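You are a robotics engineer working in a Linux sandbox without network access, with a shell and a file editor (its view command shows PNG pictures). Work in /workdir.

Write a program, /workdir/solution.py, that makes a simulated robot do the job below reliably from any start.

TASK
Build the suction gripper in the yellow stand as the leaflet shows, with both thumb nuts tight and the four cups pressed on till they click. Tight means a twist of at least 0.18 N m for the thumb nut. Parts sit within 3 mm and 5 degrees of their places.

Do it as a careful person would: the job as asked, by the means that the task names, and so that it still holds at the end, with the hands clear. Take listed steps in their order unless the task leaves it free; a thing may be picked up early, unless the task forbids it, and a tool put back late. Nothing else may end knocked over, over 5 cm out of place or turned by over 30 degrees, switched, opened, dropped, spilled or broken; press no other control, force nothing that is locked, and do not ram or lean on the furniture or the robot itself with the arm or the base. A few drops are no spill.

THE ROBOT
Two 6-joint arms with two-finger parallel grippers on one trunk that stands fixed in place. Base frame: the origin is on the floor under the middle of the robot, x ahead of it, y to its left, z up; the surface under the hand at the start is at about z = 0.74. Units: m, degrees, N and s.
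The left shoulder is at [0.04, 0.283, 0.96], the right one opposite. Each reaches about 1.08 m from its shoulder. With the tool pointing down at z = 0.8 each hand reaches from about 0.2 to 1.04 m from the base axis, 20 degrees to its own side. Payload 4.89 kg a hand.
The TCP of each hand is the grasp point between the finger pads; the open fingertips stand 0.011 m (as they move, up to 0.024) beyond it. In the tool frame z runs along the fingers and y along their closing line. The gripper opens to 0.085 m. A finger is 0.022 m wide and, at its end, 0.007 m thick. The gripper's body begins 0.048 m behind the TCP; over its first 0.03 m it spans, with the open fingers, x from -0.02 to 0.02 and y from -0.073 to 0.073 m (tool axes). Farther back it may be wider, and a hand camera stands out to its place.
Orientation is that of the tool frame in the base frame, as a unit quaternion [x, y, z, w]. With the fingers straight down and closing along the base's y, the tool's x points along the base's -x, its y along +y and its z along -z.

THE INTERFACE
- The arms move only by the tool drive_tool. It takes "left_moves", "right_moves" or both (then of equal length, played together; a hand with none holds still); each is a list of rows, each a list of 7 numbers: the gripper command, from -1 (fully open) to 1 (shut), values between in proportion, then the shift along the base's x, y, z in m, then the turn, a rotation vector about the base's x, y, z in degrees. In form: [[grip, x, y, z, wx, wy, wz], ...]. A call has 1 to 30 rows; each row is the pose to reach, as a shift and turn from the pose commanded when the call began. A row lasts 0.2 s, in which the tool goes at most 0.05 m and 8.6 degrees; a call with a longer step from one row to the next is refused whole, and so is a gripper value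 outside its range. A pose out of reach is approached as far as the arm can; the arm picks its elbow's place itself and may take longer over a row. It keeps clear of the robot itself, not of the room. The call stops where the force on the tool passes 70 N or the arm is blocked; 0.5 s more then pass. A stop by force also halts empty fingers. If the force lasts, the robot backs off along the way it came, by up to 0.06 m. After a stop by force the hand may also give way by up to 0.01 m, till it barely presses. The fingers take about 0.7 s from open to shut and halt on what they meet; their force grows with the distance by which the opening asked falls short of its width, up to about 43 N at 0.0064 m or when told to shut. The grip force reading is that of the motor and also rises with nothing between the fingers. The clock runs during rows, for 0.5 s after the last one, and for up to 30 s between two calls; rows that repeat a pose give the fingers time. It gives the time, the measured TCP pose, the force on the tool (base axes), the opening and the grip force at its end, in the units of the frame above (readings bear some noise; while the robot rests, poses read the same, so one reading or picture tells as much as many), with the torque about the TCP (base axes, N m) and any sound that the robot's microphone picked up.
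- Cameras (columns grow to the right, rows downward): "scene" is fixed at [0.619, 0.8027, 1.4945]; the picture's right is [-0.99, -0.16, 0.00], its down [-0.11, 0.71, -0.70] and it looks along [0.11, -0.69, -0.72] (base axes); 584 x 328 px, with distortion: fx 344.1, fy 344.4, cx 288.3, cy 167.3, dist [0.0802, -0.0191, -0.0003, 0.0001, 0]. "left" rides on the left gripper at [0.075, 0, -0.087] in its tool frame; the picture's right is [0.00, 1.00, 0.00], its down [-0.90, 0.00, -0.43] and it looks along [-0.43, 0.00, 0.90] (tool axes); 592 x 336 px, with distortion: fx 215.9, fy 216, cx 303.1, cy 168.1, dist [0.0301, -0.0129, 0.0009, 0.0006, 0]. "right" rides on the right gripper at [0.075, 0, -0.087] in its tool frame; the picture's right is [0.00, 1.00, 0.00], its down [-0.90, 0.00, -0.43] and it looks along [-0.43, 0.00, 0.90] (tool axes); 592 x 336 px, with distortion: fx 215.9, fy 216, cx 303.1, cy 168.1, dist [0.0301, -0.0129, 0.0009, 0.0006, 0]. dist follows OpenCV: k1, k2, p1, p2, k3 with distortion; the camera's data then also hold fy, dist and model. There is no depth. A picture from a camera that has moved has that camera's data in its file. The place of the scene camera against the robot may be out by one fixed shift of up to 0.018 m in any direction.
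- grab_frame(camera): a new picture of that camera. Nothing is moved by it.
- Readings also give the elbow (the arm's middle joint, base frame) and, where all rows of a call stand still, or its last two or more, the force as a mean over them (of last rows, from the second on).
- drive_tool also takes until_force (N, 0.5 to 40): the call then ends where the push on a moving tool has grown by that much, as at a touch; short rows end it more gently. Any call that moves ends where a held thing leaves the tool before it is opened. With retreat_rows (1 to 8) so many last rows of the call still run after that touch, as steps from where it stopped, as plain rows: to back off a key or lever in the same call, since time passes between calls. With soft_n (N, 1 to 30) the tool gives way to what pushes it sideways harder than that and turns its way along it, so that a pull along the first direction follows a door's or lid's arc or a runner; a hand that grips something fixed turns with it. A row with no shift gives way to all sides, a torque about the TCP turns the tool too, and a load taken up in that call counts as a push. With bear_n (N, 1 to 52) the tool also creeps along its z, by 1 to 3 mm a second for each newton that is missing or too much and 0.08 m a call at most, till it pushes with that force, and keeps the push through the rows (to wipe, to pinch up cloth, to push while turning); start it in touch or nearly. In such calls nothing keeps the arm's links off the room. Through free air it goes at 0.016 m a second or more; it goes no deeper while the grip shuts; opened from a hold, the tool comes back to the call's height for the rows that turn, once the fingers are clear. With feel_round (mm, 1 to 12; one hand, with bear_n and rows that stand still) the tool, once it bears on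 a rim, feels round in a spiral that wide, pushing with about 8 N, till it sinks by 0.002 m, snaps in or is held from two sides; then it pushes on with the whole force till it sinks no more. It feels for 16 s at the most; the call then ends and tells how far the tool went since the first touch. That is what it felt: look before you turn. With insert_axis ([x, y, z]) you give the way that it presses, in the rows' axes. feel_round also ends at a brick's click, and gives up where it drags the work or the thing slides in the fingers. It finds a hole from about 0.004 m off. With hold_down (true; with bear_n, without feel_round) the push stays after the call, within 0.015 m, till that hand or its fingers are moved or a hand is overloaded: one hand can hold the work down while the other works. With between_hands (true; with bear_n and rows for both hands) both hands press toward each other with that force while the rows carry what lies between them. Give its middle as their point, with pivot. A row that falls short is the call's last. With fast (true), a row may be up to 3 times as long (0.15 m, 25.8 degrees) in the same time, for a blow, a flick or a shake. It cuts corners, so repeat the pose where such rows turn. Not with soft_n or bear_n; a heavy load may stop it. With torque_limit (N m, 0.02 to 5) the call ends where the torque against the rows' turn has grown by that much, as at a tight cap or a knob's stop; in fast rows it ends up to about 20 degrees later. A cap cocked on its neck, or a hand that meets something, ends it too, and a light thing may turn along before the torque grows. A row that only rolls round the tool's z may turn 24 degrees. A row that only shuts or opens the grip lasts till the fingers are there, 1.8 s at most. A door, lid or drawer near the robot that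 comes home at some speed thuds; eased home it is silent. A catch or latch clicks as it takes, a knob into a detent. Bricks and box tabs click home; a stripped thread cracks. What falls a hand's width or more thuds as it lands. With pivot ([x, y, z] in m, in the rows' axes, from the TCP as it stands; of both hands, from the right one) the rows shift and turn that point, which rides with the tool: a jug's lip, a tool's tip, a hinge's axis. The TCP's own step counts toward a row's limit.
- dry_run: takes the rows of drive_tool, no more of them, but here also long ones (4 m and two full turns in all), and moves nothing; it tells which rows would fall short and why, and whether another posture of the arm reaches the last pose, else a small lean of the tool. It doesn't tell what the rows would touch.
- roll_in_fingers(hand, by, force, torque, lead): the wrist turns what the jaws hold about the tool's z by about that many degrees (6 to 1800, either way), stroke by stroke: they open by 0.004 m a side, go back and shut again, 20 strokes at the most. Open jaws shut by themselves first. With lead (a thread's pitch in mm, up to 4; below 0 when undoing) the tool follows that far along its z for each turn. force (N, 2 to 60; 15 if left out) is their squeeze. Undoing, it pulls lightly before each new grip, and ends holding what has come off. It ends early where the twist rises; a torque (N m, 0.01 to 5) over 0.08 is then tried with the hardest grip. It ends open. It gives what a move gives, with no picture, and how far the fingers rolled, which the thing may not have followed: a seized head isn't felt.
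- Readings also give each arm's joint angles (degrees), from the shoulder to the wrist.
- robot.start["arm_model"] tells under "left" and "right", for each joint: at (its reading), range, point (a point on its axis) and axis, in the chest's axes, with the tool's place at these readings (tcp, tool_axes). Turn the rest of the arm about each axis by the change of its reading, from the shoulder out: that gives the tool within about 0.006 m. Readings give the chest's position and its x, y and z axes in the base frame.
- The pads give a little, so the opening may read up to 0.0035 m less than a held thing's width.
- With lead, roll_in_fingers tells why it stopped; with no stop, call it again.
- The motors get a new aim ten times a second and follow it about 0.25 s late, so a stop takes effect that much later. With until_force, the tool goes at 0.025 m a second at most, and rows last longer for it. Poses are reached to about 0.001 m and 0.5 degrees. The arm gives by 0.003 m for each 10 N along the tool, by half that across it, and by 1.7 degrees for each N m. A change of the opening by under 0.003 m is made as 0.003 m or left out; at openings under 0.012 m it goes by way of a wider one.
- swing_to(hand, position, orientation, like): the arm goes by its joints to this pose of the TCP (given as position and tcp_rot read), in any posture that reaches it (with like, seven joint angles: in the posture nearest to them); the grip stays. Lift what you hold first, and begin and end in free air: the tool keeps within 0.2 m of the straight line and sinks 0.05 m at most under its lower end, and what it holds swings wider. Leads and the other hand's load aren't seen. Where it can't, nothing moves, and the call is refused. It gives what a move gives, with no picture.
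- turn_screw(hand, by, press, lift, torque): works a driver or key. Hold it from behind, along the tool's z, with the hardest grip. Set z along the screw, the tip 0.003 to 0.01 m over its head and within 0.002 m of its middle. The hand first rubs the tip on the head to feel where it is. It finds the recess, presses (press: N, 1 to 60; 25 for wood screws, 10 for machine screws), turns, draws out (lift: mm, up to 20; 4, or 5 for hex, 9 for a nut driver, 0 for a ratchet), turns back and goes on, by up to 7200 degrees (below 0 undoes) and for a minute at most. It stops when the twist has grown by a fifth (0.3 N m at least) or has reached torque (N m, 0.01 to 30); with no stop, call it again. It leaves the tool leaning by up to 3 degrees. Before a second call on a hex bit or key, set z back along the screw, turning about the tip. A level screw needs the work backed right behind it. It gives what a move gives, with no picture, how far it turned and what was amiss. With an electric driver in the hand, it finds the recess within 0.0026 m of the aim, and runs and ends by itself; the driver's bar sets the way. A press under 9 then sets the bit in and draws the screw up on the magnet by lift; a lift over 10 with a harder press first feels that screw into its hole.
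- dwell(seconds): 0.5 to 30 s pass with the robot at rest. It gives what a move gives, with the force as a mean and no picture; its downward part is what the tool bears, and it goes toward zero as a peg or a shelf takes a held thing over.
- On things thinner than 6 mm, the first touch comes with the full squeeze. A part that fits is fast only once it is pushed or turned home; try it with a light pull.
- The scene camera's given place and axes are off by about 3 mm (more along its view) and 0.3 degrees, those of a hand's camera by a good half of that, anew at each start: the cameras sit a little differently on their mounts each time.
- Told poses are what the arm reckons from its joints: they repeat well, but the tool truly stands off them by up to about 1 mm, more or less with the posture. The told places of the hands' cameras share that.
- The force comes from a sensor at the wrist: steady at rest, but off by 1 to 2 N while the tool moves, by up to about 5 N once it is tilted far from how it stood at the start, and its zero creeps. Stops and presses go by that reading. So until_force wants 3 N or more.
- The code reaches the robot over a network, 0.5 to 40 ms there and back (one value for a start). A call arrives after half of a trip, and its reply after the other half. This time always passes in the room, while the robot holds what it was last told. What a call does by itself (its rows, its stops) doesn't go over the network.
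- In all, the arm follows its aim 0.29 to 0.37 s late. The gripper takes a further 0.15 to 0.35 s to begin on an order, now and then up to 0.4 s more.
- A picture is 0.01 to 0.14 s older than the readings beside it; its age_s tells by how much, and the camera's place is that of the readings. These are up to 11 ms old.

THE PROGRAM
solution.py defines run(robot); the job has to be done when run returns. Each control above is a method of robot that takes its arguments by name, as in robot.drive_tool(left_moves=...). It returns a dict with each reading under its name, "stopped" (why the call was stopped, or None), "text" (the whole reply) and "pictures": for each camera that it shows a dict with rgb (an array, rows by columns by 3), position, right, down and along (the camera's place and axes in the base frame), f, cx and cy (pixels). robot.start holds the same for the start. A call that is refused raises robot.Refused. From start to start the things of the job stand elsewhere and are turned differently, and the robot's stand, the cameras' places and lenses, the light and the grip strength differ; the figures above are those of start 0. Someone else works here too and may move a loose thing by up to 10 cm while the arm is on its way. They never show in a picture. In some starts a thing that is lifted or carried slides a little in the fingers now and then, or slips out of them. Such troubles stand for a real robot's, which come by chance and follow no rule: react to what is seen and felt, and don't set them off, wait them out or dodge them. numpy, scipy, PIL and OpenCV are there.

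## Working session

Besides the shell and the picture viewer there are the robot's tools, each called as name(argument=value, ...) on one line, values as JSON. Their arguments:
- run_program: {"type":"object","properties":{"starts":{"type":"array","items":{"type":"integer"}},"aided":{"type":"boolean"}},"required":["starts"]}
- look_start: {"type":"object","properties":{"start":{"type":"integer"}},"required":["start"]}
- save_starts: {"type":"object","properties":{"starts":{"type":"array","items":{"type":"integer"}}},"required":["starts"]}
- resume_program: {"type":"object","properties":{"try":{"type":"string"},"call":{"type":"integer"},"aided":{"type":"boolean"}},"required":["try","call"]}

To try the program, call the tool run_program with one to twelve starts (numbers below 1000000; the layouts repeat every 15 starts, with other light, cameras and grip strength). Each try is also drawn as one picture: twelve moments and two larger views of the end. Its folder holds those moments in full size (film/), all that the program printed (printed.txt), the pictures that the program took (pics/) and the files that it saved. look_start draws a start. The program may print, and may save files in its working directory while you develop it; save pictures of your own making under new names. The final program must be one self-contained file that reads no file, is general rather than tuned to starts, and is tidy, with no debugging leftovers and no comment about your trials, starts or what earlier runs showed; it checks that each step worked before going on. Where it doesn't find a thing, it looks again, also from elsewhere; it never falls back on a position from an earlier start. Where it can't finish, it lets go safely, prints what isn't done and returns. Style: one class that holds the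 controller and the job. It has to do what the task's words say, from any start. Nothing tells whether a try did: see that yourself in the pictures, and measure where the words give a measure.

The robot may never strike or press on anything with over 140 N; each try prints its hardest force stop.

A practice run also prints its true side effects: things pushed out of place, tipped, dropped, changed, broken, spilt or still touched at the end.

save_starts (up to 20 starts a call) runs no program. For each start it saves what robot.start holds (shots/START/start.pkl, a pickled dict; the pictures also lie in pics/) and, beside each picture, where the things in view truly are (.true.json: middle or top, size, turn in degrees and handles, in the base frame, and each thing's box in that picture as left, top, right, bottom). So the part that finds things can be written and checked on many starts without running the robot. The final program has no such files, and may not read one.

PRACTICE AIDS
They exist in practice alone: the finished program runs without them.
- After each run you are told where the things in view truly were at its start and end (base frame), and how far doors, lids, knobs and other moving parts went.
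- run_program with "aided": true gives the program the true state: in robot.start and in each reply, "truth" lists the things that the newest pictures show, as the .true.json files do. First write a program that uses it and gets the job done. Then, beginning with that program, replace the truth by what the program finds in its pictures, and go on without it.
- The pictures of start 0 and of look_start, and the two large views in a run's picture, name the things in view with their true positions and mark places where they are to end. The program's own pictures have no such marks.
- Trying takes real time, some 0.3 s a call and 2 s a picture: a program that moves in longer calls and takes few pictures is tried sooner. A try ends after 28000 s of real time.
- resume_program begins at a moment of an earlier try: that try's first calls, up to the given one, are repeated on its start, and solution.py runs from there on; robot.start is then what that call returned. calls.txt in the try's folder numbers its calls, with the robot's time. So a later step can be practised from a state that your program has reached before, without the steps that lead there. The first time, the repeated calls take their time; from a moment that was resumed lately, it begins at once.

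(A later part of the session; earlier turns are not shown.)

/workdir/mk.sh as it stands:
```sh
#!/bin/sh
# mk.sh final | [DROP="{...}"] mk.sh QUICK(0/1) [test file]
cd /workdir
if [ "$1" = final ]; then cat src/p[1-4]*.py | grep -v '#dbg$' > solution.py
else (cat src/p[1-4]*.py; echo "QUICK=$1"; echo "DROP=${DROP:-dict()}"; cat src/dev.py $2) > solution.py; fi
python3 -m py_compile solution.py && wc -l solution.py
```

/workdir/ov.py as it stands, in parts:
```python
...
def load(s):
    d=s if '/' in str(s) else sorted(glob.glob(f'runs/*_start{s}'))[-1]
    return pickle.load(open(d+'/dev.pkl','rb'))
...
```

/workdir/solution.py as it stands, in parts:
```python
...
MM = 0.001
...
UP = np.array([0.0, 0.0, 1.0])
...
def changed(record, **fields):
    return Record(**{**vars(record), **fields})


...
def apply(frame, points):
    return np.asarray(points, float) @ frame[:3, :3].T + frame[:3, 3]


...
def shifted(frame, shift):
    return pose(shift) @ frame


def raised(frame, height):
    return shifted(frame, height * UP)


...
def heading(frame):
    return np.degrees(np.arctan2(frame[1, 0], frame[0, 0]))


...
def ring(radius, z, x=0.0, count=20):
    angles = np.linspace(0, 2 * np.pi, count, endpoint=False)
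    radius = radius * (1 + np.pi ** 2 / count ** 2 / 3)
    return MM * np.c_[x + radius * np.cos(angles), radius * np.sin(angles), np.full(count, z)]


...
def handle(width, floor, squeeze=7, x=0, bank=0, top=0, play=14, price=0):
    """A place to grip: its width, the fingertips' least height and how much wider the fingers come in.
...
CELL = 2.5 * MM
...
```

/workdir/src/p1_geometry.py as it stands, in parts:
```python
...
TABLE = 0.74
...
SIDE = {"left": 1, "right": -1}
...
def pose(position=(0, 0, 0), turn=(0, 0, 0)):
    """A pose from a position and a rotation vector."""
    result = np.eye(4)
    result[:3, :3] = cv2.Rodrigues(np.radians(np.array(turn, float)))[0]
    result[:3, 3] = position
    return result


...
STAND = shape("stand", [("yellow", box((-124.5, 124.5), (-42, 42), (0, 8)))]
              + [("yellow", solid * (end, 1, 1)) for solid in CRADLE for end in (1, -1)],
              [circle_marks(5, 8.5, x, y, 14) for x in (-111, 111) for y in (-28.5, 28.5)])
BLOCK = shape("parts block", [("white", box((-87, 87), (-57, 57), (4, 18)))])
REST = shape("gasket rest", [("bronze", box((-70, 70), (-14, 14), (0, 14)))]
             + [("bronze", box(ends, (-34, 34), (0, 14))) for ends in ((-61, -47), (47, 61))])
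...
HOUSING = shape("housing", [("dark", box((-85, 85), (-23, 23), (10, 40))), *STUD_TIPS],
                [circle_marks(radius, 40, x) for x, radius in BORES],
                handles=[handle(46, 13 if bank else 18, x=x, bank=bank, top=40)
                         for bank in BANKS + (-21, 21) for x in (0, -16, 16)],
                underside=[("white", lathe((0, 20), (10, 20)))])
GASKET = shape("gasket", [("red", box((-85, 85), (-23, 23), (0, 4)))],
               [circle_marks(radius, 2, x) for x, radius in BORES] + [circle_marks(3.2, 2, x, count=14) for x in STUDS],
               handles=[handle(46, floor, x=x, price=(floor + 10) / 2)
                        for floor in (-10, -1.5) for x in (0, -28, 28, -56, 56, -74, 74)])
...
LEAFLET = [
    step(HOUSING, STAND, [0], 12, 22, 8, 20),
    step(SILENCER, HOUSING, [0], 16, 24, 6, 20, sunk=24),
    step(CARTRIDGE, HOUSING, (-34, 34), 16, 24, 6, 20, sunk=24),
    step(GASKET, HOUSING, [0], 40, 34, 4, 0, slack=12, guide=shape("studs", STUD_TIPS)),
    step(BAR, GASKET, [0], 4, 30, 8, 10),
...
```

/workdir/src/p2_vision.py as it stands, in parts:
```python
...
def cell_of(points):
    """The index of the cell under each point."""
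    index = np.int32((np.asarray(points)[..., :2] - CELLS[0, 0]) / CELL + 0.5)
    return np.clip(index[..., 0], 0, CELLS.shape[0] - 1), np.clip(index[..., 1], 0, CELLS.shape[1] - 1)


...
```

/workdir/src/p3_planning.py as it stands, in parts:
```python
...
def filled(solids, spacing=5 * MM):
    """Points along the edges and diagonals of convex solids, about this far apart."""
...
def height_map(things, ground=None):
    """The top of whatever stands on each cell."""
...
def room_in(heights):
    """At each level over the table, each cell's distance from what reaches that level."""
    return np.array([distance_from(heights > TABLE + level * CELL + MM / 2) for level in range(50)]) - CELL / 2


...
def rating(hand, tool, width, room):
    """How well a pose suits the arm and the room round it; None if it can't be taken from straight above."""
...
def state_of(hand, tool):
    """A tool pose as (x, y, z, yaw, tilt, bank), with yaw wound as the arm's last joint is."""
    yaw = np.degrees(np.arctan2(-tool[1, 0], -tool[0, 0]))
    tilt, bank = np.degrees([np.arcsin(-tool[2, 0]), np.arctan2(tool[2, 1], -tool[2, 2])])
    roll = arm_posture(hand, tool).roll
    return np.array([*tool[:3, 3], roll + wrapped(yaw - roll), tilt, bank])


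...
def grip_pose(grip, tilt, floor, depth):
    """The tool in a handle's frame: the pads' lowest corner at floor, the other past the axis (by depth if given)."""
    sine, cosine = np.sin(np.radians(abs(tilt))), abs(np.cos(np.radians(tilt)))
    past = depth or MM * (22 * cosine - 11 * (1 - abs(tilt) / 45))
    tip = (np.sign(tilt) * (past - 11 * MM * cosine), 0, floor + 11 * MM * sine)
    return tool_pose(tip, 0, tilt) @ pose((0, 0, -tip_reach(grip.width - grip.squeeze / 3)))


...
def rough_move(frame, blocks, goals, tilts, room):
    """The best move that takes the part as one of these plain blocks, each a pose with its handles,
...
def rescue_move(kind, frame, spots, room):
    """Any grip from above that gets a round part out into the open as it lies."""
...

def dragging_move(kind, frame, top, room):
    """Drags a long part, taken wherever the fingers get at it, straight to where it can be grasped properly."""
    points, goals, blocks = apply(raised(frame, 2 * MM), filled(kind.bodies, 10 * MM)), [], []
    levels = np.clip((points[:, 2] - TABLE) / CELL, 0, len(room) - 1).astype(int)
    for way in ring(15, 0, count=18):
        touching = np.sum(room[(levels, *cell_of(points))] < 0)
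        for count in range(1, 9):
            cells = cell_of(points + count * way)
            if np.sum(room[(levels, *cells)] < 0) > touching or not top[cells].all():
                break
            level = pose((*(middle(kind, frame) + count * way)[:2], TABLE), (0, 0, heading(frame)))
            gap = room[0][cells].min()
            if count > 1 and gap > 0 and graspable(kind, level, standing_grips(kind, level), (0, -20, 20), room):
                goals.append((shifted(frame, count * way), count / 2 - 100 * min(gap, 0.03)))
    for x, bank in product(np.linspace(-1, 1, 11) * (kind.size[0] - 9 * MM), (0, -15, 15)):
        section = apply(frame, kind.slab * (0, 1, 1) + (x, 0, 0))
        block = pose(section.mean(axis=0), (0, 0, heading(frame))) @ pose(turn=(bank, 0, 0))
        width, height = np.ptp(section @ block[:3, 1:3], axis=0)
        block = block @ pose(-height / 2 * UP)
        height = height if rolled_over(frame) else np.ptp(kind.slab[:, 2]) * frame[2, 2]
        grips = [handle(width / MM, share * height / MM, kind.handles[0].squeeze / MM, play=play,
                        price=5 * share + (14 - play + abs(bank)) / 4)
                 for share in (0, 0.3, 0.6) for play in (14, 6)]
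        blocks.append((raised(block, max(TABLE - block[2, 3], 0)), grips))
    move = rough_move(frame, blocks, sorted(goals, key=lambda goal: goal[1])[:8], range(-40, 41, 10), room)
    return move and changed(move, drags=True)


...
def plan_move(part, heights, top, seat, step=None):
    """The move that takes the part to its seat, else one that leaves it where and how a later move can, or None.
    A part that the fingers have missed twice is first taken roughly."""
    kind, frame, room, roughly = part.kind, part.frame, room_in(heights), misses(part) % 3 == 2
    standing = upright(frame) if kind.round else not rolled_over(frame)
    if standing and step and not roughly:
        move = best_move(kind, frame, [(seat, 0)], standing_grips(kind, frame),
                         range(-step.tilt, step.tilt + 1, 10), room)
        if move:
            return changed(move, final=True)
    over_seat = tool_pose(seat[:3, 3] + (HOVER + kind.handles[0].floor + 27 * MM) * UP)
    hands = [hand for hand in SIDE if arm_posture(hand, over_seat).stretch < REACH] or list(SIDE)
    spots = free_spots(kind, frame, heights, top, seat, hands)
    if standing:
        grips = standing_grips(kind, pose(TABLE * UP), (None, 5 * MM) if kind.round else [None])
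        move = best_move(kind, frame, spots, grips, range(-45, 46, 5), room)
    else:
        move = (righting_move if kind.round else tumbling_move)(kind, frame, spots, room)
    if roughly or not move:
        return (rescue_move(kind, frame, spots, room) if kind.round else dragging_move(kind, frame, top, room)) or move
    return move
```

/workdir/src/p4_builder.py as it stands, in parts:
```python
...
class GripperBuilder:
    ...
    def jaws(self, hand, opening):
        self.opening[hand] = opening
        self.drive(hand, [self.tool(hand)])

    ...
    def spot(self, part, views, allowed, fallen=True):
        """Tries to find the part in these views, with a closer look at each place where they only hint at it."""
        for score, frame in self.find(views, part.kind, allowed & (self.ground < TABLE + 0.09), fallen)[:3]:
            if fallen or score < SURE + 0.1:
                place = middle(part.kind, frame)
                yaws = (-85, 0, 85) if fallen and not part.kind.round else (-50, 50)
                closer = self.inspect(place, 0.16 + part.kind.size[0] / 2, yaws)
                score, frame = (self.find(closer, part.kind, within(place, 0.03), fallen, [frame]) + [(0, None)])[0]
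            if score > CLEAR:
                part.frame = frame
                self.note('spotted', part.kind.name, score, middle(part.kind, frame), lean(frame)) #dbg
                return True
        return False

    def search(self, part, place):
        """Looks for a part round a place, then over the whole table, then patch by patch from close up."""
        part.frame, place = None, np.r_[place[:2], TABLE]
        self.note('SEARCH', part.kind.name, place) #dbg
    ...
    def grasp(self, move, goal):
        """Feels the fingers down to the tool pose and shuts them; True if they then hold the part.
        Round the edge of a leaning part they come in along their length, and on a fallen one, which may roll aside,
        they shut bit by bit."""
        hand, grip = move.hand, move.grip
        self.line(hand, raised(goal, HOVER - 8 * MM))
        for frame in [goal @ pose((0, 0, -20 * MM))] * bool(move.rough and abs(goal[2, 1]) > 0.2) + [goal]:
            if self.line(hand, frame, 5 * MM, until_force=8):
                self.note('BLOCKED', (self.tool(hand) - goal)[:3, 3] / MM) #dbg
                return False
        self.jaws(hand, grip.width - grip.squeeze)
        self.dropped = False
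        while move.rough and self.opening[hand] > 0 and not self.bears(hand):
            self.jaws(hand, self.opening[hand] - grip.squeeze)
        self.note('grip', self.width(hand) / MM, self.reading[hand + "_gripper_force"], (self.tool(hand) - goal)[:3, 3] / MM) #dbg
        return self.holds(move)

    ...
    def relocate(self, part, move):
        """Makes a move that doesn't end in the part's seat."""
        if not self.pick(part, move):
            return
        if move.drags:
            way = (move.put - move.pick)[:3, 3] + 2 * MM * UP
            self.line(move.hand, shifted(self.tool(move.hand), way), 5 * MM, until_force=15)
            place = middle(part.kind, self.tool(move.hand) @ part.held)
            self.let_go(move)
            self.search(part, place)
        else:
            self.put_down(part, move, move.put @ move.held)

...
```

```bash
cd /workdir && cp solution.py final_054.py && python3 - <<'E'
import glob,cv2,numpy as np,os,json
fs=sorted(glob.glob('runs/054_start430/pics/*.png')); print(len(fs))
ims=[]
for i in range(len(fs)-9,len(fs)):
    im=cv2.imread(fs[i]); j=json.load(open(fs[i][:-4]+'.json'))
    print(i,os.path.basename(fs[i]),np.round(j['position'],3),np.round(j['along'],2))
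    cv2.putText(im,f'{i}',(2,16),0,0.6,(0,255,255),1); ims.append(cv2.resize(im,(474,269),interpolation=cv2.INTER_AREA))
cv2.imwrite('pics/a.png',np.vstack([np.hstack(ims[i:i+3]) for i in range(0,9,3)]))
E
tail -28 runs/054_start430/calls.txt | awk '{printf "%s:%s:%s ", $1,$2,substr($4,1,1)}'; cat res.py | head -30; cat tests/resume.py
```

```text
43
34 124_left.png [0.731 0.384 0.907] [ 0.17  0.4  -0.9 ]
35 129_left.png [0.731 0.384 0.862] [ 0.17  0.4  -0.9 ]
36 135_left.png [0.78  0.294 0.922] [ 0.46 -0.55 -0.7 ]
37 137_left.png [0.779 0.124 0.922] [ 0.46  0.54 -0.7 ]
38 139_left.png [0.747 0.333 0.931] [ 0.46 -0.54 -0.7 ]
39 142_left.png [0.746 0.084 0.931] [ 0.46  0.55 -0.7 ]
40 144_left.png [0.923 0.345 0.901] [ 0.07 -0.71 -0.7 ]
41 147_left.png [0.803 0.215 0.9  ] [ 0.72 -0.   -0.7 ]
42 149_left.png [0.89  0.056 0.87 ] [ 0.07  0.87 -0.5 ]
96:154.7:g 97:160.0:d 98:161.6:d 99:161.6:g 100:164.2:d 101:164.3:g 102:165.5:d 103:168.0:d 104:170.1:d 105:170.1:g 106:173.7:d 107:174.8:d 108:176.4:d 109:181.1:d 110:181.2:g 111:185.0:d 112:185.0:g 113:188.9:d 114:188.9:g 115:192.7:d 116:192.7:g 117:201.4:d 118:201.4:g 119:204.8:d 120:204.9:g 121:208.7:d 122:208.7:g 123:221.4:d """res.py RUNDIR TIME : writes tests/resume.py that restores what was known at the first picture after TIME"""
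import pickle,sys,zlib,base64
d=pickle.load(open(sys.argv[1]+'/dev.pkl','rb')); p=next(p for p in d['pics'] if p['t']>=float(sys.argv[2]))
s=dict(things=[(k,f if f is not None or len(sys.argv)<4 else pickle.load(open('/tmp/f.pkl','rb')),b) for k,f,b in p['things']],**{k:d[k] for k in('top','ground','mount','table')})
open('tests/resume.py','w').write('''
STATE=%r
def TEST(b):
    import zlib,base64
    s=pickle.loads(zlib.decompress(base64.b64decode(STATE))); K={k.name:k for k in [t.kind for t in LEAFLET]+[STAND,BLOCK,REST]}
    b.top,b.ground,b.mount,b.table_colour=s['top'],s['ground'],s['mount'],s['table']
    for k,f,built in s['things']:
        t=Record(kind=K[k],frame=f,tried=[]); b.things.append(t)
        if built:
            b.built.append(t); t.showing=next((x.showing for x in LEAFLET if x.kind is t.kind),t.kind)
    order=[STAND]+[x.kind for x in LEAFLET]; b.built.sort(key=lambda t:[k is t.kind for k in order].index(True))
    def build():
        for step in LEAFLET:
            host=b.known(step.host)[0]
            for seat in sorted(step.seats,key=lambda seat:-(host.frame@seat)[1,3])[sum(t.kind is step.kind for t in b.built):]: b.install(step,seat)
    b.build=build; b.work()
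'''%base64.b64encode(zlib.compress(pickle.dumps(s))).decode())
print([(k,f is None) for k,f,bu in p['things'] if f is None], p['t'])

STATE='eJzt3QucVPV99/FFBG9J9KnENNQLT2KMNoY8ivUSDT8UCUQEFC+gEGGX2yKwwF64X5ZdQKGbaMJYH7HRxJoYo6EmmpRYK1FjtaY2SlKxxnpNUCNJtFpzIdXOb5aBmZ0zszO7M/M9M+fzfb3eAgsus7/z5/X/7plzZlr3v+7z769JZGXs+I7+zfWzG2Y1xT4f/3m/pubahumxjiMaWuYtWDp4yrT5jTMGz2uZ2zy7trGxdmms431TGmdMm9/Q1NzYMq05tinW0S/xJ2MdBzRM7/wjm2Kja9bFhvepi10VGx87fnSf0fuP3n99rP6Ajn7Tm5cumOH/034zT49tuLrz9/t29DkrNnbs2PPeiyfxn9E1zbG6DcNbv9T/f7ZP/Hq9/e6xC9reee+322r25JJTY8uvP+n15Mfty3v+XPL3R70245YbH9my99fpecM/3jpgyytZfn/fn4vFH0b8QXYcsqC2sblpUN3c+dPmxOr71x/kX2D9Ielf3uHxBzzkI3/10YsG3LFt891//fDVb+97wF9/88Ydv73xddvzcUv+ueTvX//qM79pv+Yn27I9kDuPvPwX476Q3wPeEH/AB9TPb2mKH9OcD/bRVR++9Nk7TrZTB576q/dSpjvuuMMeGD749eTH7ck9fy75+4+ddXy/cT/JPt0/3f7m+LrDXs17uv1n1TbNmdGc87E+8cr0Y0Y8+JR9pO7Er1396q/3Ptbao/rOebr91eTHLfnnkr8/9qrBd92wcXvWxzriqS+d9uFB+T3WxGCntSwYVFfbmPPBvv/4flMufXLDttWvPnb5ZSmDXf+5fneMueyXtufjlvxzyd+f/tyN/7Tx7B8UZdn6gz2wafbcGQ3TZuR+tD/qf+bL4342316e8sVPvJHyaJ97+ecjvzrk9eTH7eE9fy75+33bHl780wXZl8H5p214oHlT/svgoGnxf2SNs6fPmtGjVbv5yE0LPpVj1fb/zkMPbH18c7Eebv3ZuR5k3SM3n/XrO+ts/dM7O/6Y8iAnti4dfeSJryc/btP2/Lnk709df8XcCUdvLd5Mm+tb5tUNamjJ/a8r+b91/URPf+yOnz79zG+t66dP/mzA3Xe/9exXtxVrwdZf0JMH2bT1A3fe8M1fZn2QI48/8darzv1pEf9VNTfWzm7o5l9V8v/a1LbqjrvnLzwr+Xn+dPKQeF63Iz447u+vqZt/X58uj/bAF5YN2DLyyS6PZtgZyc+3ZeSLywoZ6ZSejPQPA8fcff6Ju7KOdNfQzz79lR//S9GOe48e5H8veX7NaS/8OuuDbLmptuUrT3wn655algd5b8vm9p9tyv4v6LFJU79329UPFutBdvSN7089+qf+qY//10d2vpv9gZ7+2hVtP7jvW0Wb5oqePMjJq2/Z/x++mP2f+sJZ0158e+zj2ge54a3FX29+IPuDnHZ4wycWNtyrfZD3HvfEaRuf2pn1Qa666Qtfm7hxe9HW5SGdHW9Q44wmTdG7+dOPHzH723k/4BkdfZvnB/1LemPMoP3iD/Wwjv3qTkr9DmZF0Hcw59S82yf3X0gIIYQQQgghhBBCCCGEEEIIIYQQQgghhBDS+/Sp6bPnmsU+iXR+qGbfdYydH+38rT5c3hid9CHlj/qg5x31oCIa9WHPN+o5RTbqA59n1GOKbNQHPs+oxxTdqI98flFPKbpRH/n8op5ShKM+9HlFPaQIR33o84l6RpGO+uDnEfWIIh31wc8j6hFFOuqDn0fUI4p21Ee/+6gnFO2oj373UU8o4lEf/m6jHlDEoz783UY9oKhHffy7i3o+UY/6+Hcb9YAiHvXh7zbqAUU96uPfXdTziXrUx7+7qOcT9aiPf3dRzyfyUS+AbqIeT+SjXgDdRD2eyEe9ALqJejxEvQJyRz0dol4BuaOeDgn3AlEPh7A+SM6ol0DOqIdDWB8kd9RrIFfUsyHhXh8sEH3USyBn1MMh4V4g6tkQ1gfJHfUayBX1bEifMC8Q9WSIR70Kskc9GeJRr4LsUU+GeNSrIHvUkyGJqJdB1qgHQxJRL4OsUQ+GJKJeBlmjHgxJRL0MskY9GNIZ9TrIFvVcSGfU6yBL1GMhe6JeCFmiHgvZE/VCyBL1WEgy6pUQHPVUSDLqlRAc9VRIMuqVEBz1VEgy6pUQHPVUSDLqlRAc9VTI3qiXQmDUQyF7o14KgVEPheyNeikERj0UsjfqpRAY9VDI3qiXQmDUQyH7ol4LQVHPhOyLei0ERT0Tsi/qtRAU9UzIvqjXQlD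UMyH7ol4LQVHPhOyLei0ERT0TkhL1YgiIeiQkJerFEBD1SEhK1IshIOqRkJSoF0NA1CMhKVEvhoCoR0JSol4MAVGPhKREvRgCoh4JSYl6MQREPRKSGvVqyIx6IiQ16tWQGfVESGrUqyEz6omQ1KhXQ2bUEyGpUa+GzKgnQlKjXg2ZUU+EpEa9GjKjnghJjXo1ZEY9EZIa9WrIjHoiJDXq1ZAZ9URIatSrITPqiZC0qJdDRtQDIWlRL4eMqAdC0qJeDhlRD4SkRb0cMqIeCEmLejlkRD0Qkhb1csiIeiAkLerlkBH1QEha1MshI+qBkLSol0NG1AMhaVEvh4yoB0LSol4OGVEPhKRFvRwyoh4ISYt6OWREPRCSFvVyyIh6ICQt6uWQEfVASFrUyyEj6oGQtKiXQ0bUAyFpUS+HjKgHQtKiXg4ZUQ+EpEW9HDKiHghJi3o5ZEQ9EJIW9XLIiHogJC3q5ZAR9UBIWtTLISPqgZC0qJdDRtQDIWlRL4eMqAdC0qJeDhlRD4SkRr0aMqOeCEmNejVkRj0Rkhr1asiMeiIkNerVkBn1REhq1KshM+qJkNSoV0Nm1BMhqVGvhsyoJ0JSo14NmVFPhKRGvRoyo54ISY16NWRGPRGSGvVqyIx6IiQl6sUQEPVISErUiyEg6pGQlKgXQ0DUIyEpUS+GgKhHQlKiXgwBUY+EpES9GAKiHglJiXoxBEQ9EpIS9WIIiHokZF/UayEo6pmQfVGvhaCoZ0L2Rb0WgqKeCdkX9VoIinomZF/UayEo6pmQfVGvhaCoZ0L2Rr0UAqMeCtkb9VIIjHooZG/USyEw6qGQvVEvhcCoh0L2Rr0UAqMeCklGvRKCo54KSUa9EoKjngpJRr0SgqOeCklGvRKCo54KSUa9EoKjngrZE/VCyBL1WMieqBdClqjHQvZEvRCyRD0WsifqhZAl6rGQzqjXQbao50I6o14H2aKeC+mMeh1ki3oupDPqdZAt6rmQRNTLIGvUgyGJqJdB1qgHQxJRL4OsUQ+GJKJeBlmjHgzxqFdB9qgnQzzqVZA96skQj3oVZI96MqRPmJcH6yMMUS+CHFGPhvRhfZCcUa+BXFHPhrA+SO6o10CuqGdDQr08WB/6qJdAzqiHQ1gfJFfUKyB31NMh6hWQO+rpEPUKyB31dCIf9QLoJurxRD7qBdBN1OOJfNQLoJuoxxP1qI9/d1HPJ+pRH//uIphI+f/K8EZ9+LuNbBjl/IvDG9FRzz/iWZTxrw9lyn24C45+EmV7BCFMGQ90DxOWSZTrcYQr5TjCvUuIBlGmhxKilPrgFiFhm0SZHk84UsLjWqyEchDleVDylOSAFjkhHkRZHpoyxT2SpUm4B1GWRydLEQ9jyVIJcyjHYxSkGIev5KmcQZTjkZY1xRlLiVNhgyjHwy1TijiVEqYSB1GGx1yGFH0sJUnFDqIMD7ykKc1Uip4Kn0QZHn6JUsqpFDHVMIkyfA1FT8mHUqRUzSjK8IUUM+UZSu9TVZMo/RdTrJRxKL1L9Y2i9F9REVLuofQ4VTqK0n9ZvYpkJj1KFc+i9F9ajyObScGp+lGU/AvsQdQzKSARmUXJv8yCop5GAYnSLEr+teYZ9RwKSeSGUfIvuPuoR1BIojmMkn/VFTeRbInyMEr9tVfeRDIT7WmU+quvvIl0TcSnUeovv+IG0jWRH0epB1BxA0kP4yj1BCptHulhHqWeQKXNIz2MQ/cSKJUQ5lHOBaL+SgsPA2F95AoDqQnPi6CEMAykJnwvchGeMBFPiadQYdNIDRNJpMRjqKxhpIaRJFLiMVTWMFLDSBIp8RgqahZpYSaJlHgMmlFcd96en8SaY3Ud/Wc1zm9pmB6r719/0OiadbH6Q66KjY8dP7rP6DfGDNpvfaz+sI79Zp4S23B154f71g8YO3bsee/Fk/jP6Jr4J9lwTs3vD6i5dcFnDAAAAAAAAAAAAAAAAAAAAAAAAAAAAAAAAAAAAAAAAAAAAAAAAAAAAAAAAAAAAAAAAAAAAAAAAAAAAAAAAAAAAAAAAAAAAAAAAAAAAAAAAAAAAAAAAAAAAAAAAAAAAAAAAAAAAAAAAAAAAAAAAAAAAAAAAAAAAAAAwJ0w2XJSPz4AAFAdkr3Cf3x40DDbMvLsQP579BAAANBTqec0kr3Cf1z0zbNt5xPn2JAhw9P4x/z3uvaQfKi/VgAAUH5BnSD1PEeyVyS7x/UTz7WtR49I4x/bvSm9h+Qj366inhEAACiuruc4UnuH9wnvFcnzHP7zoP7RtYd0PSfSW+oZAQCA4ku9xiP1HEiyg3Q9B9L1+Zeg52F68lxMtvMw6vkAAIDySN3/g86P5PucSm8fA8+/AAAQLV17BNeUAgAAAAAAAAAAAAAAAAAAAAAAAAAAIIy4BxYAAJR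TPq8DVszXAAMAANHT9bW/cr0PbSleA53XHAMAoPoFvQdK6jmPXO9DW8r3gCvG+9jSVwAACKdcz6+kviet94zW1SNs1Avx3nHgSBt68MjEj/5r/3jXLlJIH+nufeZynW/paV9Rzx0AgKjr7v1gu/aQQs5/5HOuIp/3mSvn+RP18QAAIMqy9ZBCr//I9+8ptXx7jnruAAAgs4dU6v0vXCsCAEDlYc8GAAAAAAAAAAAAAAAAAAAAAAAA0nFvDQAAKKVsrxnG/b4AAKAY8n190qD3euH9XAAAQCG66xpdX9899f3sevMeM7xXLgAA0RPUO7r2jaD3t0u+t27Q+9319P1wef8XAACiI9fzLfl0kdQOkq13ZDsXUsh77KrnBAAASidXPwh6LqbrOY9Crk3l+RcAANBVoecrkt1D/bgBAED14DwFAAAAAAAAAAAAAAAAAAAAAAAAAAAAAAAAoiif19zgtTcAAEBv5fu6o8nXHA163XP11wAAAMIv3/eBC3qf2a7v+5btfVh4DVMAAJAq2/ut5Hrft3zfB67Yj089KwAAUBo9eZ963gcOAAAUA8+hAAAAAAAAAAAAAAAAAAAAAAAAAAAAAAAAAHC8/ggAACg37xb5vv4qfQQAAOQrqDukvha8v79Md+8/U6z3wqO/AABQ3YLebybZHbq+F971E8+1rUePyOAf370pdx/JZuvR67JSzwYAAJRGsmcEveddsnd4t0h2j9bVI2zUC/HeceBIG3rwyMSP/mv/eHd9JFfXoH8AABAO5dqLuz7f0vV5F+8PyS6R2kW6Oxfi/1+hnYP+AQBA+YRxf851TqS7a0F60zvoHwAAlE4x9uhS79XeQYL+vp5e0xGGrwkAgCgqZu8o9p7dm787W1ehfwAAoFXK7tHT/bucj4n+AQBAean38677uvpx0D8AACgt9V5eidTHDACASqbexyuV+rgBAFCp1Ht4JVMfOwAAKpF6/6506uMHAEClUe/d1UB9DAEAqDTqvbsaqI8hAACVRL1vVwv1cQQAIKzUe3Q1Ux9bAADCRL0vR4X6OAMAEAbq/Thq1McbAAA19V4cRepjDgCAknofjir1cQcAQEW9B0eZ+tgDAKCg3n+jTn38AQAoN/XeC/oHACBa1Psu6B8AgGhR77mgfwAAoke954L+AQCIFvV+C/oHACB61Pst6B8AgOhR77egfwAAoke934L+AQCIHvV+C/oHACBa1Hst6B8AgOhR77WgfwAAoke914L+AQCIHvVeC/oHACB61Hst6B8AgOhR77WgfwAAoke914L+AQCIHvVeC/oHACCa1Pst6B8AgOhR77egfwAAoke934L+AQCIHvV+C/oHACB61Pst6B8AgOhR77egfwAAokW914L+AQCIHvVeC/oHACB61Hst6B8AgOhR77WgfwAAoke914L+AQCIHvVeC/oHACB61Hst6B8AgOhR77WgfwAAokm934L+AQCIHvV+C/oHACB61Pst6B8AgOhR77egfwAAoke934L+AQCIHvV+C/oHACB61Pst6B8AgOhR77egfwAAoke934L+AQCIHvV+C/oHACB61Pst6B8AgOhR77egfwAAoke934L+AQCIHvV+C/oHACB61Pst6B8AgOhR77egfwAAoke934L+AQCIJvWeC/oHACB61Hsu6B8AgOhR77mgfwAAoke954L+AQCIHvWeC/oHACCa1Psu6B8AgOhR77ugfwAAokm994L+AQCIJvX+G3Xq4w8AgIp6D44y9bEHAEBJvQ9Hlfq4AwCgpt6Lo0h9zAEACAP1fhw16uMNAEBYqPfkKFEfawAAwka9N0eB+hgDABBm6n26WqmPKwAAlUa9d1cD9TEEAKBaqPf0SqI+VgAAVBP1vl4p1McJAIBqo97bK4H6GAEAUI3U+3vYqY8PAADVSr3Hh5n62AAAUM3U+3xYqY8LAADVTr3Xh5H6mAAAEAXq/T5s1McDAICoUO/5YaI+FkC+TphsgdSPCwAKod73w0J9HIB8eM94eNAw2zLy7DT+MToJgEqj3vvDQH0MgO4ku8eib55tO584x4YMGZ7gP/eP0UkAVBr13h8G6mMAdMe7g/cK7xvXTzw3vm5HJPjPd28avreP9KST0EsAqKj3fzX1/IFcUs99eNdoXR3vHgeOTBj1wojOXx+9TyGdhHMlANTUHYD+AQTreu7DO8fjPx5ps68dlfix35yRNvTgToV0Ep6/ARAW6h5A/wAyJfuH94VEnziws3sM/PPzbPw/fM42Xvo5e+i/RyUU0kmK9fyNej4AqoO6C9A/gH2CnnvxbuGdY8Ow0bbjltF22DmjbdSL5yXk20kKPVdCJwFQDuo+QP8AOmV77sU7hnePyV8cY9d9cow9/q/n25mPnm839z0/r05S6LkSOgm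AclF3AvoHkPu5F+8ax/52jA388Dgbv3Ws7Ro3NvHrfDpJIedKStlJ6CUAgqh7Af0DUde1f3gf8J7g/cG7hXeOhWdeYDv+7oLEj7c/M85eWjouZycp9FxJqToJ50oA5KLuBvQPRFWuaz+8M3if8J7x/poL7f6rxts7x423wf98oc2ccaHdvP+FWTtJoedKStFJeP4GQHfU3YD+gajK59oP7xXeN3ZdcJEt/7OL7Z7vXJT4+bFvjM/aSQo5V1KqTsI1JQDyoe4H9A9EUT7XfniH8H7hveP0r1ySsPCsS+z2n19sw5suzugkk6/J3kvK1Um4zhVAIdQdgf6BqMn32g/vEt4zat69xO6/eoK98/EJdu22S+3RKy5NfCy1k7y4LLiXlLOTcO8NgEKpewL9A1GSq3/4nu9dwDuCdwfvFN43xpw30ZYffpl98I6JiZ+vf23C3k4y+JFLbebM4F5Szk4Slntv1McXQGHUXYH+gSjI99pT7wTeFbxD+DkP7x2b/+byhO1/dbkd/O+X2fDmyxKd5O7vTrRdF2b2kmznSkrRScJy7w33AwOVSd0X6B+odoVee+qdwbuE94y6311ux7RNtgn/d7Jd+8NJ9uiUSVbz3uV2+k2X28LPZPaSoHMlpeokYbj3hvuBgcqm7gz0D1Sznlx76t3BO4X3jTGjP2/Pvu8KG3Dn5xM/X/eryXb/hsn2zvHpvcS7StC5klJ1kjDce8P9wEBlU3cG+geqWU+uPfWu4B3Cu4X3js3XT0nYfuoUO/ipK2x4yxW2fMAVab3klZcmZ5wrKVUnCcO9N9wPDFQHdW+gf6Ba9fTaU+8M3iW8Y9T+food015rEz5Sa9c+MNUenTrVamqmJj7uveSUT02xuf92hd06rzydJAz33nA/MFA91N2B/oFq09trT707eKf4y8um2pZz6+zZ90+zAd+uszHn19m612tt58u1iV7yg4G19uYPpib+XKk7SVjuveF+YKC6qPsD/QPVpLfXnnpX8A7h3WLR1+ts97XTbfP/n27bT5tuB++YZnN/Ms36z5pmQ/tPS/y+d5RSd5Iw3HvD/cBAdVJ3CPoHqkUxrj31zuBdwjvGQ29Ot2PWzrQJH51p1z44w968d4ZtHD8j8XHvJqf8v+kl7SRhufemEu8HVq9FoFKoewT9A9WgWNeeenfwTuFd47Chs+zZD9TbgC2zbMdNsxK/HvWfM611xUzb+hczS9pJwnLvTaXdD0wnAQqj7hL0D1SyQt/zNte1p94VvEN4t/DOMXnjbNt8w+zEj9edMNsef7Te+tXX29AD6kvWScJy702l3Q/M66YBPaPuE/QPVKpCr/147rRLcl576p3Bu4R3jAf/a7Yds26OvdQyxwZ+cI6Nv+dK23jRlYmPl6qThOXem0q7H5jXTQN6Tt0p6B+oRD299uOu+dmvPfXu4J3Cu8ZhNtdm1c6zm2vm2Y6b5yZ+/a2nStNJbm2YFop7byrtfmBeNw3oPXWvoH+g0vT22o+22zKvPfWu4B3Cu4V3jsl/3WDH7mpI/Bj7ywYb/OC8knSSEy6fYbV/0N97U2n3A/O6aUBxqLsF/QOVpFivO3bx8+nXnnpn8C7hHcO7x+07FthLixbY8g8ssHu+Pd92nT+/qJ1k0Tdm2ZYRs2znL2ZK772pxPuBed00oHjU/YL+gUpQ7Ncd8739uA/N3HvtqXcH7xTeNRaevtBm1jVazR8X2hk3LEz8upidZPeXZtspJ822uU/U263z62X33lTa/cBhfd009b8NoDfUHYP+gbArxeuOJa/9+P3YKxNdwTuEdwvvHPevbbL1v2xK/PjOR5ts8EONRekko56bY60r59jWI+fYm/94pZ0w6Uqr/WP5772pxPuBw/i6aUHnR9T/VoBCqXsG/QNhVorXHet67cdj6xsSXcI7hnePg59sseELWmz5oS12z5ZmG/PZ5l53ksf/ZZ71mz3Phh44zxbdNte2fHau7fzlnLLfe1OJ9wOH7XXTgs6PpPYR9b8ZIF/qnkH/QJiV6nXHgq79+Nv7GxNdY/tJi+zRSYutZvciO33zosSve9NJBh6xwMZ/b75tvHi+PfRWg+3+coOdcnKDzX1yXvxrLM11rtVyP3AYXzet6/mR1D6S7CHqfzdAd9Qdg/6BsCvWtadBrzvW9doP7xHeLxreWWTHrFpi63YuSfw48agldu19i3vcSW7q02g7vrrQDhu20EY9v8BaVy2wrUctsDfvmx//+op/nWs13Q8cttdNCzo/kuwj3kN8rdI/EHbqfkH/QNiV4trT1NcdC7r2w/uE94wxI5fawduX2a2zl9mzBy6zAd9cmvhYoZ1k15hmO/bXTTa5o8lin2iyxx9rtH5XNtrQgxrjX9fC+H5V/Otcq+V+4DC+blrX8yOpfcT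XqK9VzoEg7NT9gv6BsCvltafJ1x3zvb3rtR/eK7xvbN603E64ZIXVvb088fPtJy8vuJMsPGOR3f50i720uMUGfqjFxn+/2TZe0mwPvd0U36+a7JQhxb3OtZruBw7b66ZtGDY64/xIso/42vQ1yjkQhJ26W9A/UAnKce2p7+W+x/ven7z2w3uE9wvvHTufX5lw9OqVNuHolfbm91bk3UnuX7fE3jl2iQ3+0WKbOW2x3bTfYtvxtUV26NmL4vtVS/x75pb411Xc61yr5X7gML5uWtD5EV+LviZ9bXIOBJVA3S3oH6gE5bz21Pd67wB+zsLPZXif8J6xZdgqm/vj1Xbrlavt2YNW26KvrUp8LJ9OMnzhMlt+2DK75++X2q6xS+3Y3yyxyV9YYrETl8S/Z15s/eYsjn9NxbvOtZruBw7b66ZNWjIu4/yIr0E/J+LnQzgHgkqh7hb0D1QCxbWn3gX83IX3B+8V3jdWfbbVBtzRGt/jWxM/H3hEa7ed5Jp/WmGPTl5hNX9abqffuNwWfnq53f4fy+ylJcvi3zMvi+9ZS23jpUvjX0/xrnOtlvuBw/i6af7eyl3Pj3gX8fMhqedAfJ36eqV/IKzU3YL+gUqQb//waw/9+X8/B+/fB/te5K+j5a9l4feT+j0dfl2lX9vgzy/49/i+z/q9r37/iV8D6tdh+HMhfj7CO8GoF5fF/44V8b9jVfxztsb/zBq7de4aG3bWGnv2kDW25Oe5O8mA21fZmFGrbN0rK+3+9SvtnY+ttMEPr7CZ01fYTX1X2I5bltuh5yxP/D3FuM61mu4HDtvrpn3yrosyzo94F/HzIX4OxNejr8vE9aj0D4SculvQPxB2Pbn3xa8D8HPx/v2w70n+elr+mhZ+X6nf2+HXV/o1Dv48g3+v7/ut3wPr96H4taB+PYY/J+LnJbwbxD65Mv53rLZxba32Z0vWxPfzNtvv5Da7uU+bnfnkGtvx1eBO8p1lrfE9rtVe+3CrHfzT1Ta8cbUt/z+r7Z674l1m3Kr4980rbfIXVyY+v3ecQq4pqfb7gcP4umnPnXZJ2vkR7yLee73/eg+mf6BSqHsF/QOVoDf3vvg5ef++2Pcmf10tf20Lv7/U7/Hw6yz9Wgd/vsG/5/d91++F9ftR/JpQvy7Dnxvx8xPeEV5aujreaVrjHWVNvNe02cMfb4/vY2327j+32WNfbgvsJE0L1tihw9bYnYeuie/vrfaLLa3xPb7VjhzbGv/7Wu32Z1YnPq93Gz+/Usg1JdV+P3DYXjftvVfSu4j3XO+73nu9/3oP9j7svdj7MdegIszUvYL+gUpQjHtf/Ptj36P89bX8NS78PlO/18Ovt/RrHvx5B//e3/dfvyfW70vxa0P9+gx/jsTPU3hX+NDLrfbM02vsb/+tzab8qD2+f7fbD+9rty9c3W4nTGxP6ySb/6bNTp3ZFt/P2qyhX1t8T1tj37h1jZ3TvMaeH74mvretSXw+7zR+XsWf28n3mpJidJIw3w8cxtdNu2v+vi7i/dZ7rvfdWfHe6/3Xe7D3Ya5BRSVQ9wr6BypBMe998b3KX2fLX+vC7zf1ez78uku/9sGff/BzAL4P+72xfn+KXyPq12n4cyV+vsI7w9CD2qzmvTZ78O122/nSWrtny1obt2qt7Rqz1q4+au3eTjK5o91+P6ndYp9ot5N2t8U/d5vN3twW7zhtdssZbYnP413Gz6f4czp+XUm+15T0tpOE/X7gsL1u2pPHTN7bRbzXer89I95zve967/X+yzWoqCTqXkH/QCUoxb0v/npb/poXft+p3/vh11/6NRD+PISfC/D92O+R9ftU/FpRv17DnzPx8xbeHaZ/qt2O+9hae21g+r+V8w5fl+gkbd9dG9+31to/Xrg2/hjW2ltvtNs1P2y3E69tj39f3Z74/73D+HkUfy7nZ/PabOFn8rumpBidJMz3A4fxddPabuvsIt5nD4n3Wu+33nO973rv5RpUVBp1r6B/oBKE7d4X7wlDhrTHP/favP79DPzQOvv+zrU2/vtr7Tfr1trGS9YmuoufP/HncHZvarfrp7UnPmc+15T0tpOE/X7gsL1u2t9NmJroIt5jvc96r/V+6z3X+y7XoKISqXtFvq57s6YzseZYXUe/efNbGppjK2PHd+w/d8bM5lh9//qDRtesi9UfclVsfOz40X1G943/4vANw//8J79499OTRt5trbd9Y9KDN0zaduYJf3HkJ2/6/rbOz9M4e1Z9rv/7ldjuV77yxHetpt9//vGlXRO2/W7UydvvWvK9xP/d0tGvubZu7gx/GPX3Bn+OezYMf98T33rrnF898r7hb2w5arj/f/UPZP+zP7zhD+dMeeQDw3+0eGDiz7a0DP5fX6hlAg=='
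def TEST(b):
    import zlib,base64
    s=pickle.loads(zlib.decompress(base64.b64decode(STATE))); K={k.name:k for k in [t.kind for t in LEAFLET]+[STAND,BLOCK,REST]}
    b.top,b.ground,b.mount,b.table_colour=s['top'],s['ground'],s['mount'],s['table']
    for k,f,built in s['things']:
        t=Record(kind=K[k],frame=f,tried=[]); b.things.append(t)
        if built:
            b.built.append(t); t.showing=next((x.showing for x in LEAFLET if x.kind is t.kind),t.kind)
    order=[STAND]+[x.kind for x in LEAFLET]; b.built.sort(key=lambda t:[k is t.kind for k in order].index(True))
    def build():
        for step in LEAFLET:
            host=b.known(step.host)[0]
            for seat in sorted(step.seats,key=lambda seat:-(host.frame@seat)[1,3])[sum(t.kind is step.kind for t in b.built):]: b.install(step,seat)
    b.build=build; b.work()
```

View /workdir/pics/a.png

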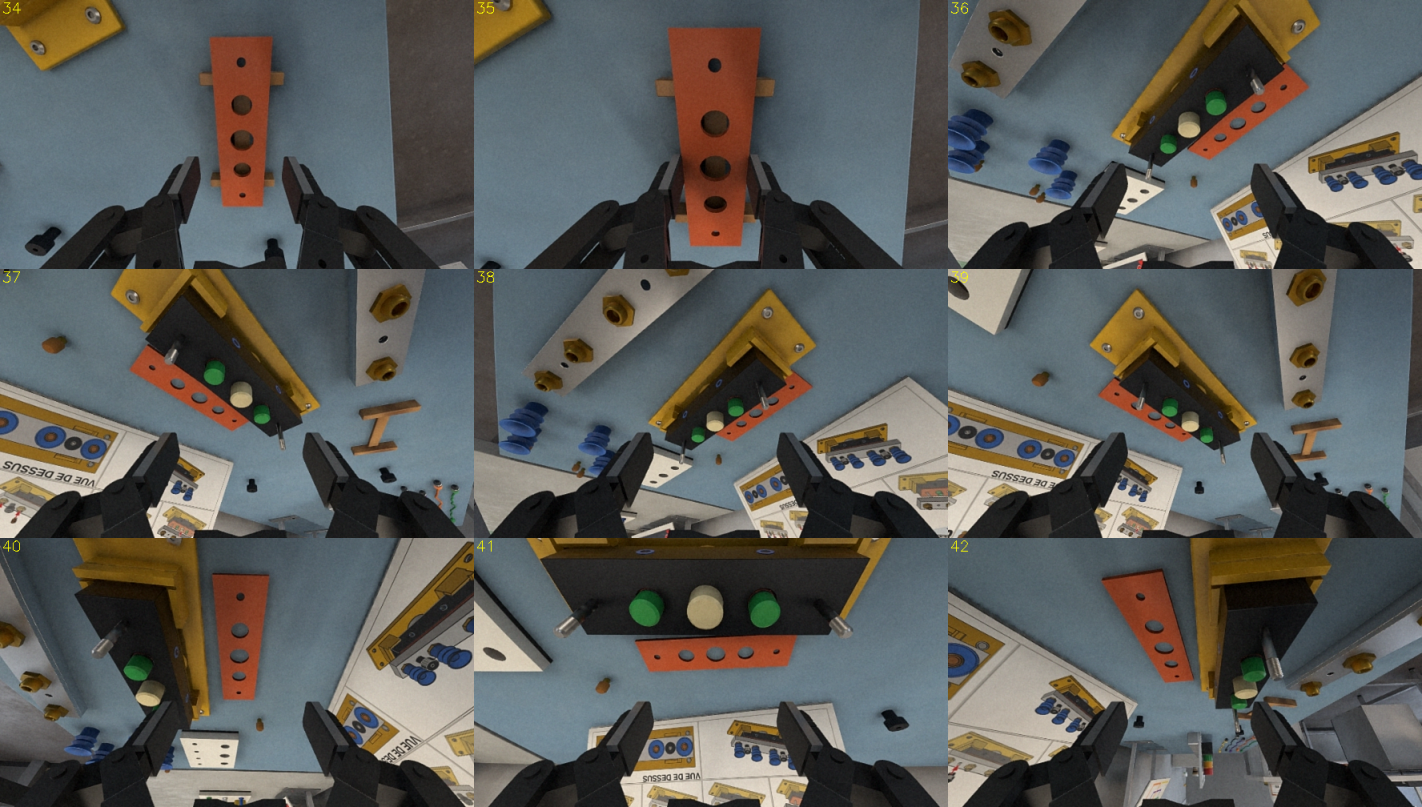

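```bash
cd /workdir && cat > t430.py <<'E'
import pickle,sys,time,numpy as np,importlib
S=importlib.import_module(sys.argv[1] if len(sys.argv)>1 else 'solution')
globals().update({k:v for k,v in vars(S).items() if not k.startswith('__')})
def scene(run):
    d=pickle.load(open(run+'/dev.pkl','rb')); K={k.name:k for k in [t.kind for t in LEAFLET]+[STAND,BLOCK,REST]}
    p=[p for p in d['pics'] if sum(b for _,_,b in p['things'])==5][0]
    things=[Record(kind=K[k],frame=f,tried=[],b=b) for k,f,b in p['things']]
    return d,things
if __name__=='__main__':
    d,things=scene('runs/039_start310')
    g=[t for t in things if t.kind is GASKET][0]; g.frame=pose((0.931,0.215,0.74),(0,0,-86))
    h=[t for t in things if t.kind is HOUSING][0]; seat=h.frame@LEAFLET[3].seats[0]
    H=height_map([t for t in things if t is not g],d['ground']); room=room_in(H)
    print(np.round((H[cell_of(np.array([(x,0.215) for x in np.arange(0.86,1.12,0.01)]))]-TABLE)*1000))
    t=time.time(); m=plan_move(g,H,d['top'],seat,LEAFLET[3]); print(m and (m.final,m.drags,state_of(m.hand,m.pick),state_of(m.hand,m.put)),time.time()-t)
    orig=S.rough_move
    def rm(frame,blocks,goals,tilts,room):
        print('goals',[(np.round(g[:2,3],3).tolist(),round(float(c),1)) for g,c in goals])
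        n=0
        for block,grips in blocks:
            for spin in (0,180):
                b=block@pose(turn=(0,0,spin))
                for grip in grips:
                    for tilt in tilts:
                        for hand in SIDE:
                            tool=b@grip.stance@grip_pose(grip,tilt,grip.floor,None)
                            r=rating(hand,tool,grip.opening,room)
                            if r is not None: n+=1; n<8 and print(np.round(state_of(hand,tool),3),grip.opening,r)
        print('picks',n)
        return orig(frame,blocks,goals,tilts,room)
    S.rough_move=rm; S.dragging_move(GASKET,g.frame,d['top'],room)
E
python3 t430.py
```

```text
[ 52.  52.   8.   8.   0.   0.   0.   0.   0.   0.   0.   0.   0.   0.
   0.   0.   0.   0.   0.   0.   7.  31.  61.  90. 120. 150. 180.]
None 1.739271640777588
goals [([0.961, 0.215], -2.0), ([0.959, 0.225], -2.0), ([0.954, 0.234], -2.0), ([0.954, 0.196], -2.0), ([0.959, 0.205], -2.0), ([0.976, 0.215], -1.5), ([0.974, 0.231], -1.5), ([0.966, 0.244], -1.5)]
picks 0
```

```bash
cd /workdir && rm -rf src_old8 && cp -r src src_old8 && python3 - <<'E'
def sub(p,a,b):
    t=open(p).read(); assert t.count(a)==1,a
    open(p,'w').write(t.replace(a,b))
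p,b='src/p3_planning.py','src/p4_builder.py'
sub(p,'''def dragging_move(kind, frame, top, room):
    """Drags a long part, taken wherever the fingers get at it, straight to where it can be grasped properly."""
    points, goals, blocks = apply(raised(frame, 2 * MM), filled(kind.bodies, 10 * MM)), [], []
    levels = np.clip((points[:, 2] - TABLE) / CELL, 0, len(room) - 1).astype(int)
    for way in ring(15, 0, count=18):
        touching = np.sum(room[(levels, *cell_of(points))] < 0)
        for count in range(1, 9):
''','''def slides(kind, frame, ways, most, top, room):
    """The best goals that a long part reaches by up to so many steps along one of these ways, and can be grasped at."""
    points, goals = apply(raised(frame, 2 * MM), filled(kind.bodies, 10 * MM)), []
    levels = np.clip((points[:, 2] - TABLE) / CELL, 0, len(room) - 1).astype(int)
    touching = np.sum(room[(levels, *cell_of(points))] < 0)
    for way in ways:
        for count in range(1, most + 1):
''')
sub(p,'''                goals.append((shifted(frame, count * way), count / 2 - 100 * min(gap, 0.03)))
''','''                goals.append((shifted(frame, count * way), count / 2 - 100 * min(gap, 0.03)))
    return sorted(goals, key=lambda goal: goal[1])[:8]


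def dragging_move(kind, frame, top, room):
    """Drags a long part, taken wherever the fingers get at it, straight to where it can be grasped properly."""
    goals, blocks = slides(kind, frame, ring(15, 0, count=18), 8, top, room), []
''')
sub(p,'''    move = rough_move(frame, blocks, sorted(goals, key=lambda goal: goal[1])[:8], range(-40, 41, 10), room)
    return move and changed(move, drags=True)
''','''    move = rough_move(frame, blocks, goals, range(-40, 41, 10), room)
    return move and changed(move, drags=True, put=raised(move.put, 2 * MM))


def pushing_move(kind, frame, top, room):
    """Pushes a long part that the fingers can't get round by one end, with them shut, out into the open."""
    moves, shut = [], [handle(0, 0.5, 0, x, play=0) for x in (0, -6, 6)]
    for end in (1, -1):
        face = apply(frame, kind.slab * (0, 1, 1) + (end * kind.size[0], 0, 0))
        block = pose((*face[:, :2].mean(axis=0), max(face[:, 2].min(), TABLE)), (0, 0, heading(frame) + 90 * end))
        ahead = block[:3, 1]
        goals = slides(kind, frame, [15 * MM * ahead], 16, top, room)
        move = rough_move(frame, [(shifted(block, -18 * MM * ahead), shut)], goals, range(-40, 41, 10), room)
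        if move:
            moves.append(changed(move, drags=True, put=shifted(move.put, 8 * MM * ahead)))
    return max(moves, key=lambda move: move.score, default=None)
''')
sub(p,'''    if roughly or not move:
        return (rescue_move(kind, frame, spots, room) if kind.round else dragging_move(kind, frame, top, room)) or move
    return move
''','''    if move and not roughly:
        return move
    if kind.round:
        return rescue_move(kind, frame, spots, room) or move
    return dragging_move(kind, frame, top, room) or move or pushing_move(kind, frame, top, room)
''')
sub(b,'''(move.put - move.pick)[:3, 3] + 2 * MM * UP''','''(move.put - move.pick)[:3, 3]''')
sub(b,'''                return False
        self.jaws(hand, grip.width - grip.squeeze)
''' if '''                return False
        self.jaws(hand, grip.width - grip.squeeze)
''' in open(b).read() else '''        self.jaws(hand, grip.width - grip.squeeze)
''','''                return False
        if not grip.width:
            return True
        self.jaws(hand, grip.width - grip.squeeze)
''')
sub(b,'''        they shut bit by bit."""''','''        they shut bit by bit.  Fingers that come shut, to push, need only get there."""''')
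E
./mk.sh final && diff final_054.py solution.py | tail -22; awk 'length>120' solution.py
cat > t430b.py <<'E'
from t430 import *
d,things=scene('runs/039_start310')
g=[t for t in things if t.kind is GASKET][0]; h=[t for t in things if t.kind is HOUSING][0]; seat=h.frame@LEAFLET[3].seats[0]
H=height_map([t for t in things if t is not g],d['ground'])
for x,y,a in [(0.931,0.215,-86),(0.92,0.2,90),(0.925,0.17,-92),(0.94,0.25,100),(0.775,0.21,90),(0.92,0.3,90),(0.93,0.40,-86)]:
    g.frame=pose((x,y,0.74),(0,0,a)); t=time.time(); m=plan_move(g,H,d['top'],seat,LEAFLET[3])
    print((x,y,a),m and (m.hand,m.final,m.drags,round(m.grip.width,3),np.round(state_of(m.hand,m.pick),3).tolist(),np.round(state_of(m.hand,m.put),3).tolist()),round(time.time()-t,1))
E
python3 t430b.py
```

```text
1540 solution.py
>     return max(moves, key=lambda move: move.score, default=None)
1017,1019c1037,1041
<     if roughly or not move:
<         return (rescue_move(kind, frame, spots, room) if kind.round else dragging_move(kind, frame, top, room)) or move
<     return move
---
>     if move and not roughly:
>         return move
>     if kind.round:
>         return rescue_move(kind, frame, spots, room) or move
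>     return dragging_move(kind, frame, top, room) or move or pushing_move(kind, frame, top, room)
1238c1260
<         they shut bit by bit."""
---
>         they shut bit by bit.  Fingers that come shut, to push, need only get there."""
1243a1266,1267
>         if not grip.width:
>             return True
1317c1341
<             way = (move.put - move.pick)[:3, 3] + 2 * MM * UP
---
>             way = (move.put - move.pick)[:3, 3]
(0.931, 0.215, -86) ('left', False, True, np.float64(0.0), [0.93, 0.112, 0.766, 4.0, 10.0, 0.0], [0.926, 0.18, 0.766, 4.0, 10.0, 0.0]) 2.0
(0.92, 0.2, 90) ('left', False, True, np.float64(0.0), [0.926, 0.303, 0.765, -0.0, 0.0, 0.0], [0.926, 0.235, 0.765, -0.0, 0.0, 0.0]) 1.7
(0.925, 0.17, -92) ('left', False, True, np.float64(0.0), [0.935, 0.273, 0.765, -2.0, 0.0, 0.0], [0.933, 0.235, 0.765, -2.0, 0.0, 0.0]) 1.7
(0.94, 0.25, 100) ('left', True, False, np.float64(0.046), [0.945, 0.222, 0.762, -80.0, 0.0, 0.0], [0.85, 0.182, 0.814, -90.202, 0.0, 0.0]) 0.1
(0.775, 0.21, 90) ('left', False, True, np.float64(0.0), [0.781, 0.313, 0.765, -0.0, 0.0, 0.0], [0.781, 0.245, 0.765, -0.0, 0.0, 0.0]) 1.6
(0.92, 0.3, 90) ('left', True, False, np.float64(0.046), [0.92, 0.356, 0.762, 90.0, 0.0, 0.0], [0.85, 0.266, 0.814, 89.798, 0.0, 0.0]) 0.1
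(0.93, 0.4, -86) ('left', True, False, np.float64(0.046), [0.93, 0.4, 0.762, -86.0, 0.0, 0.0], [0.85, 0.21, 0.814, -90.202, 0.0, 0.0]) 0.1
```

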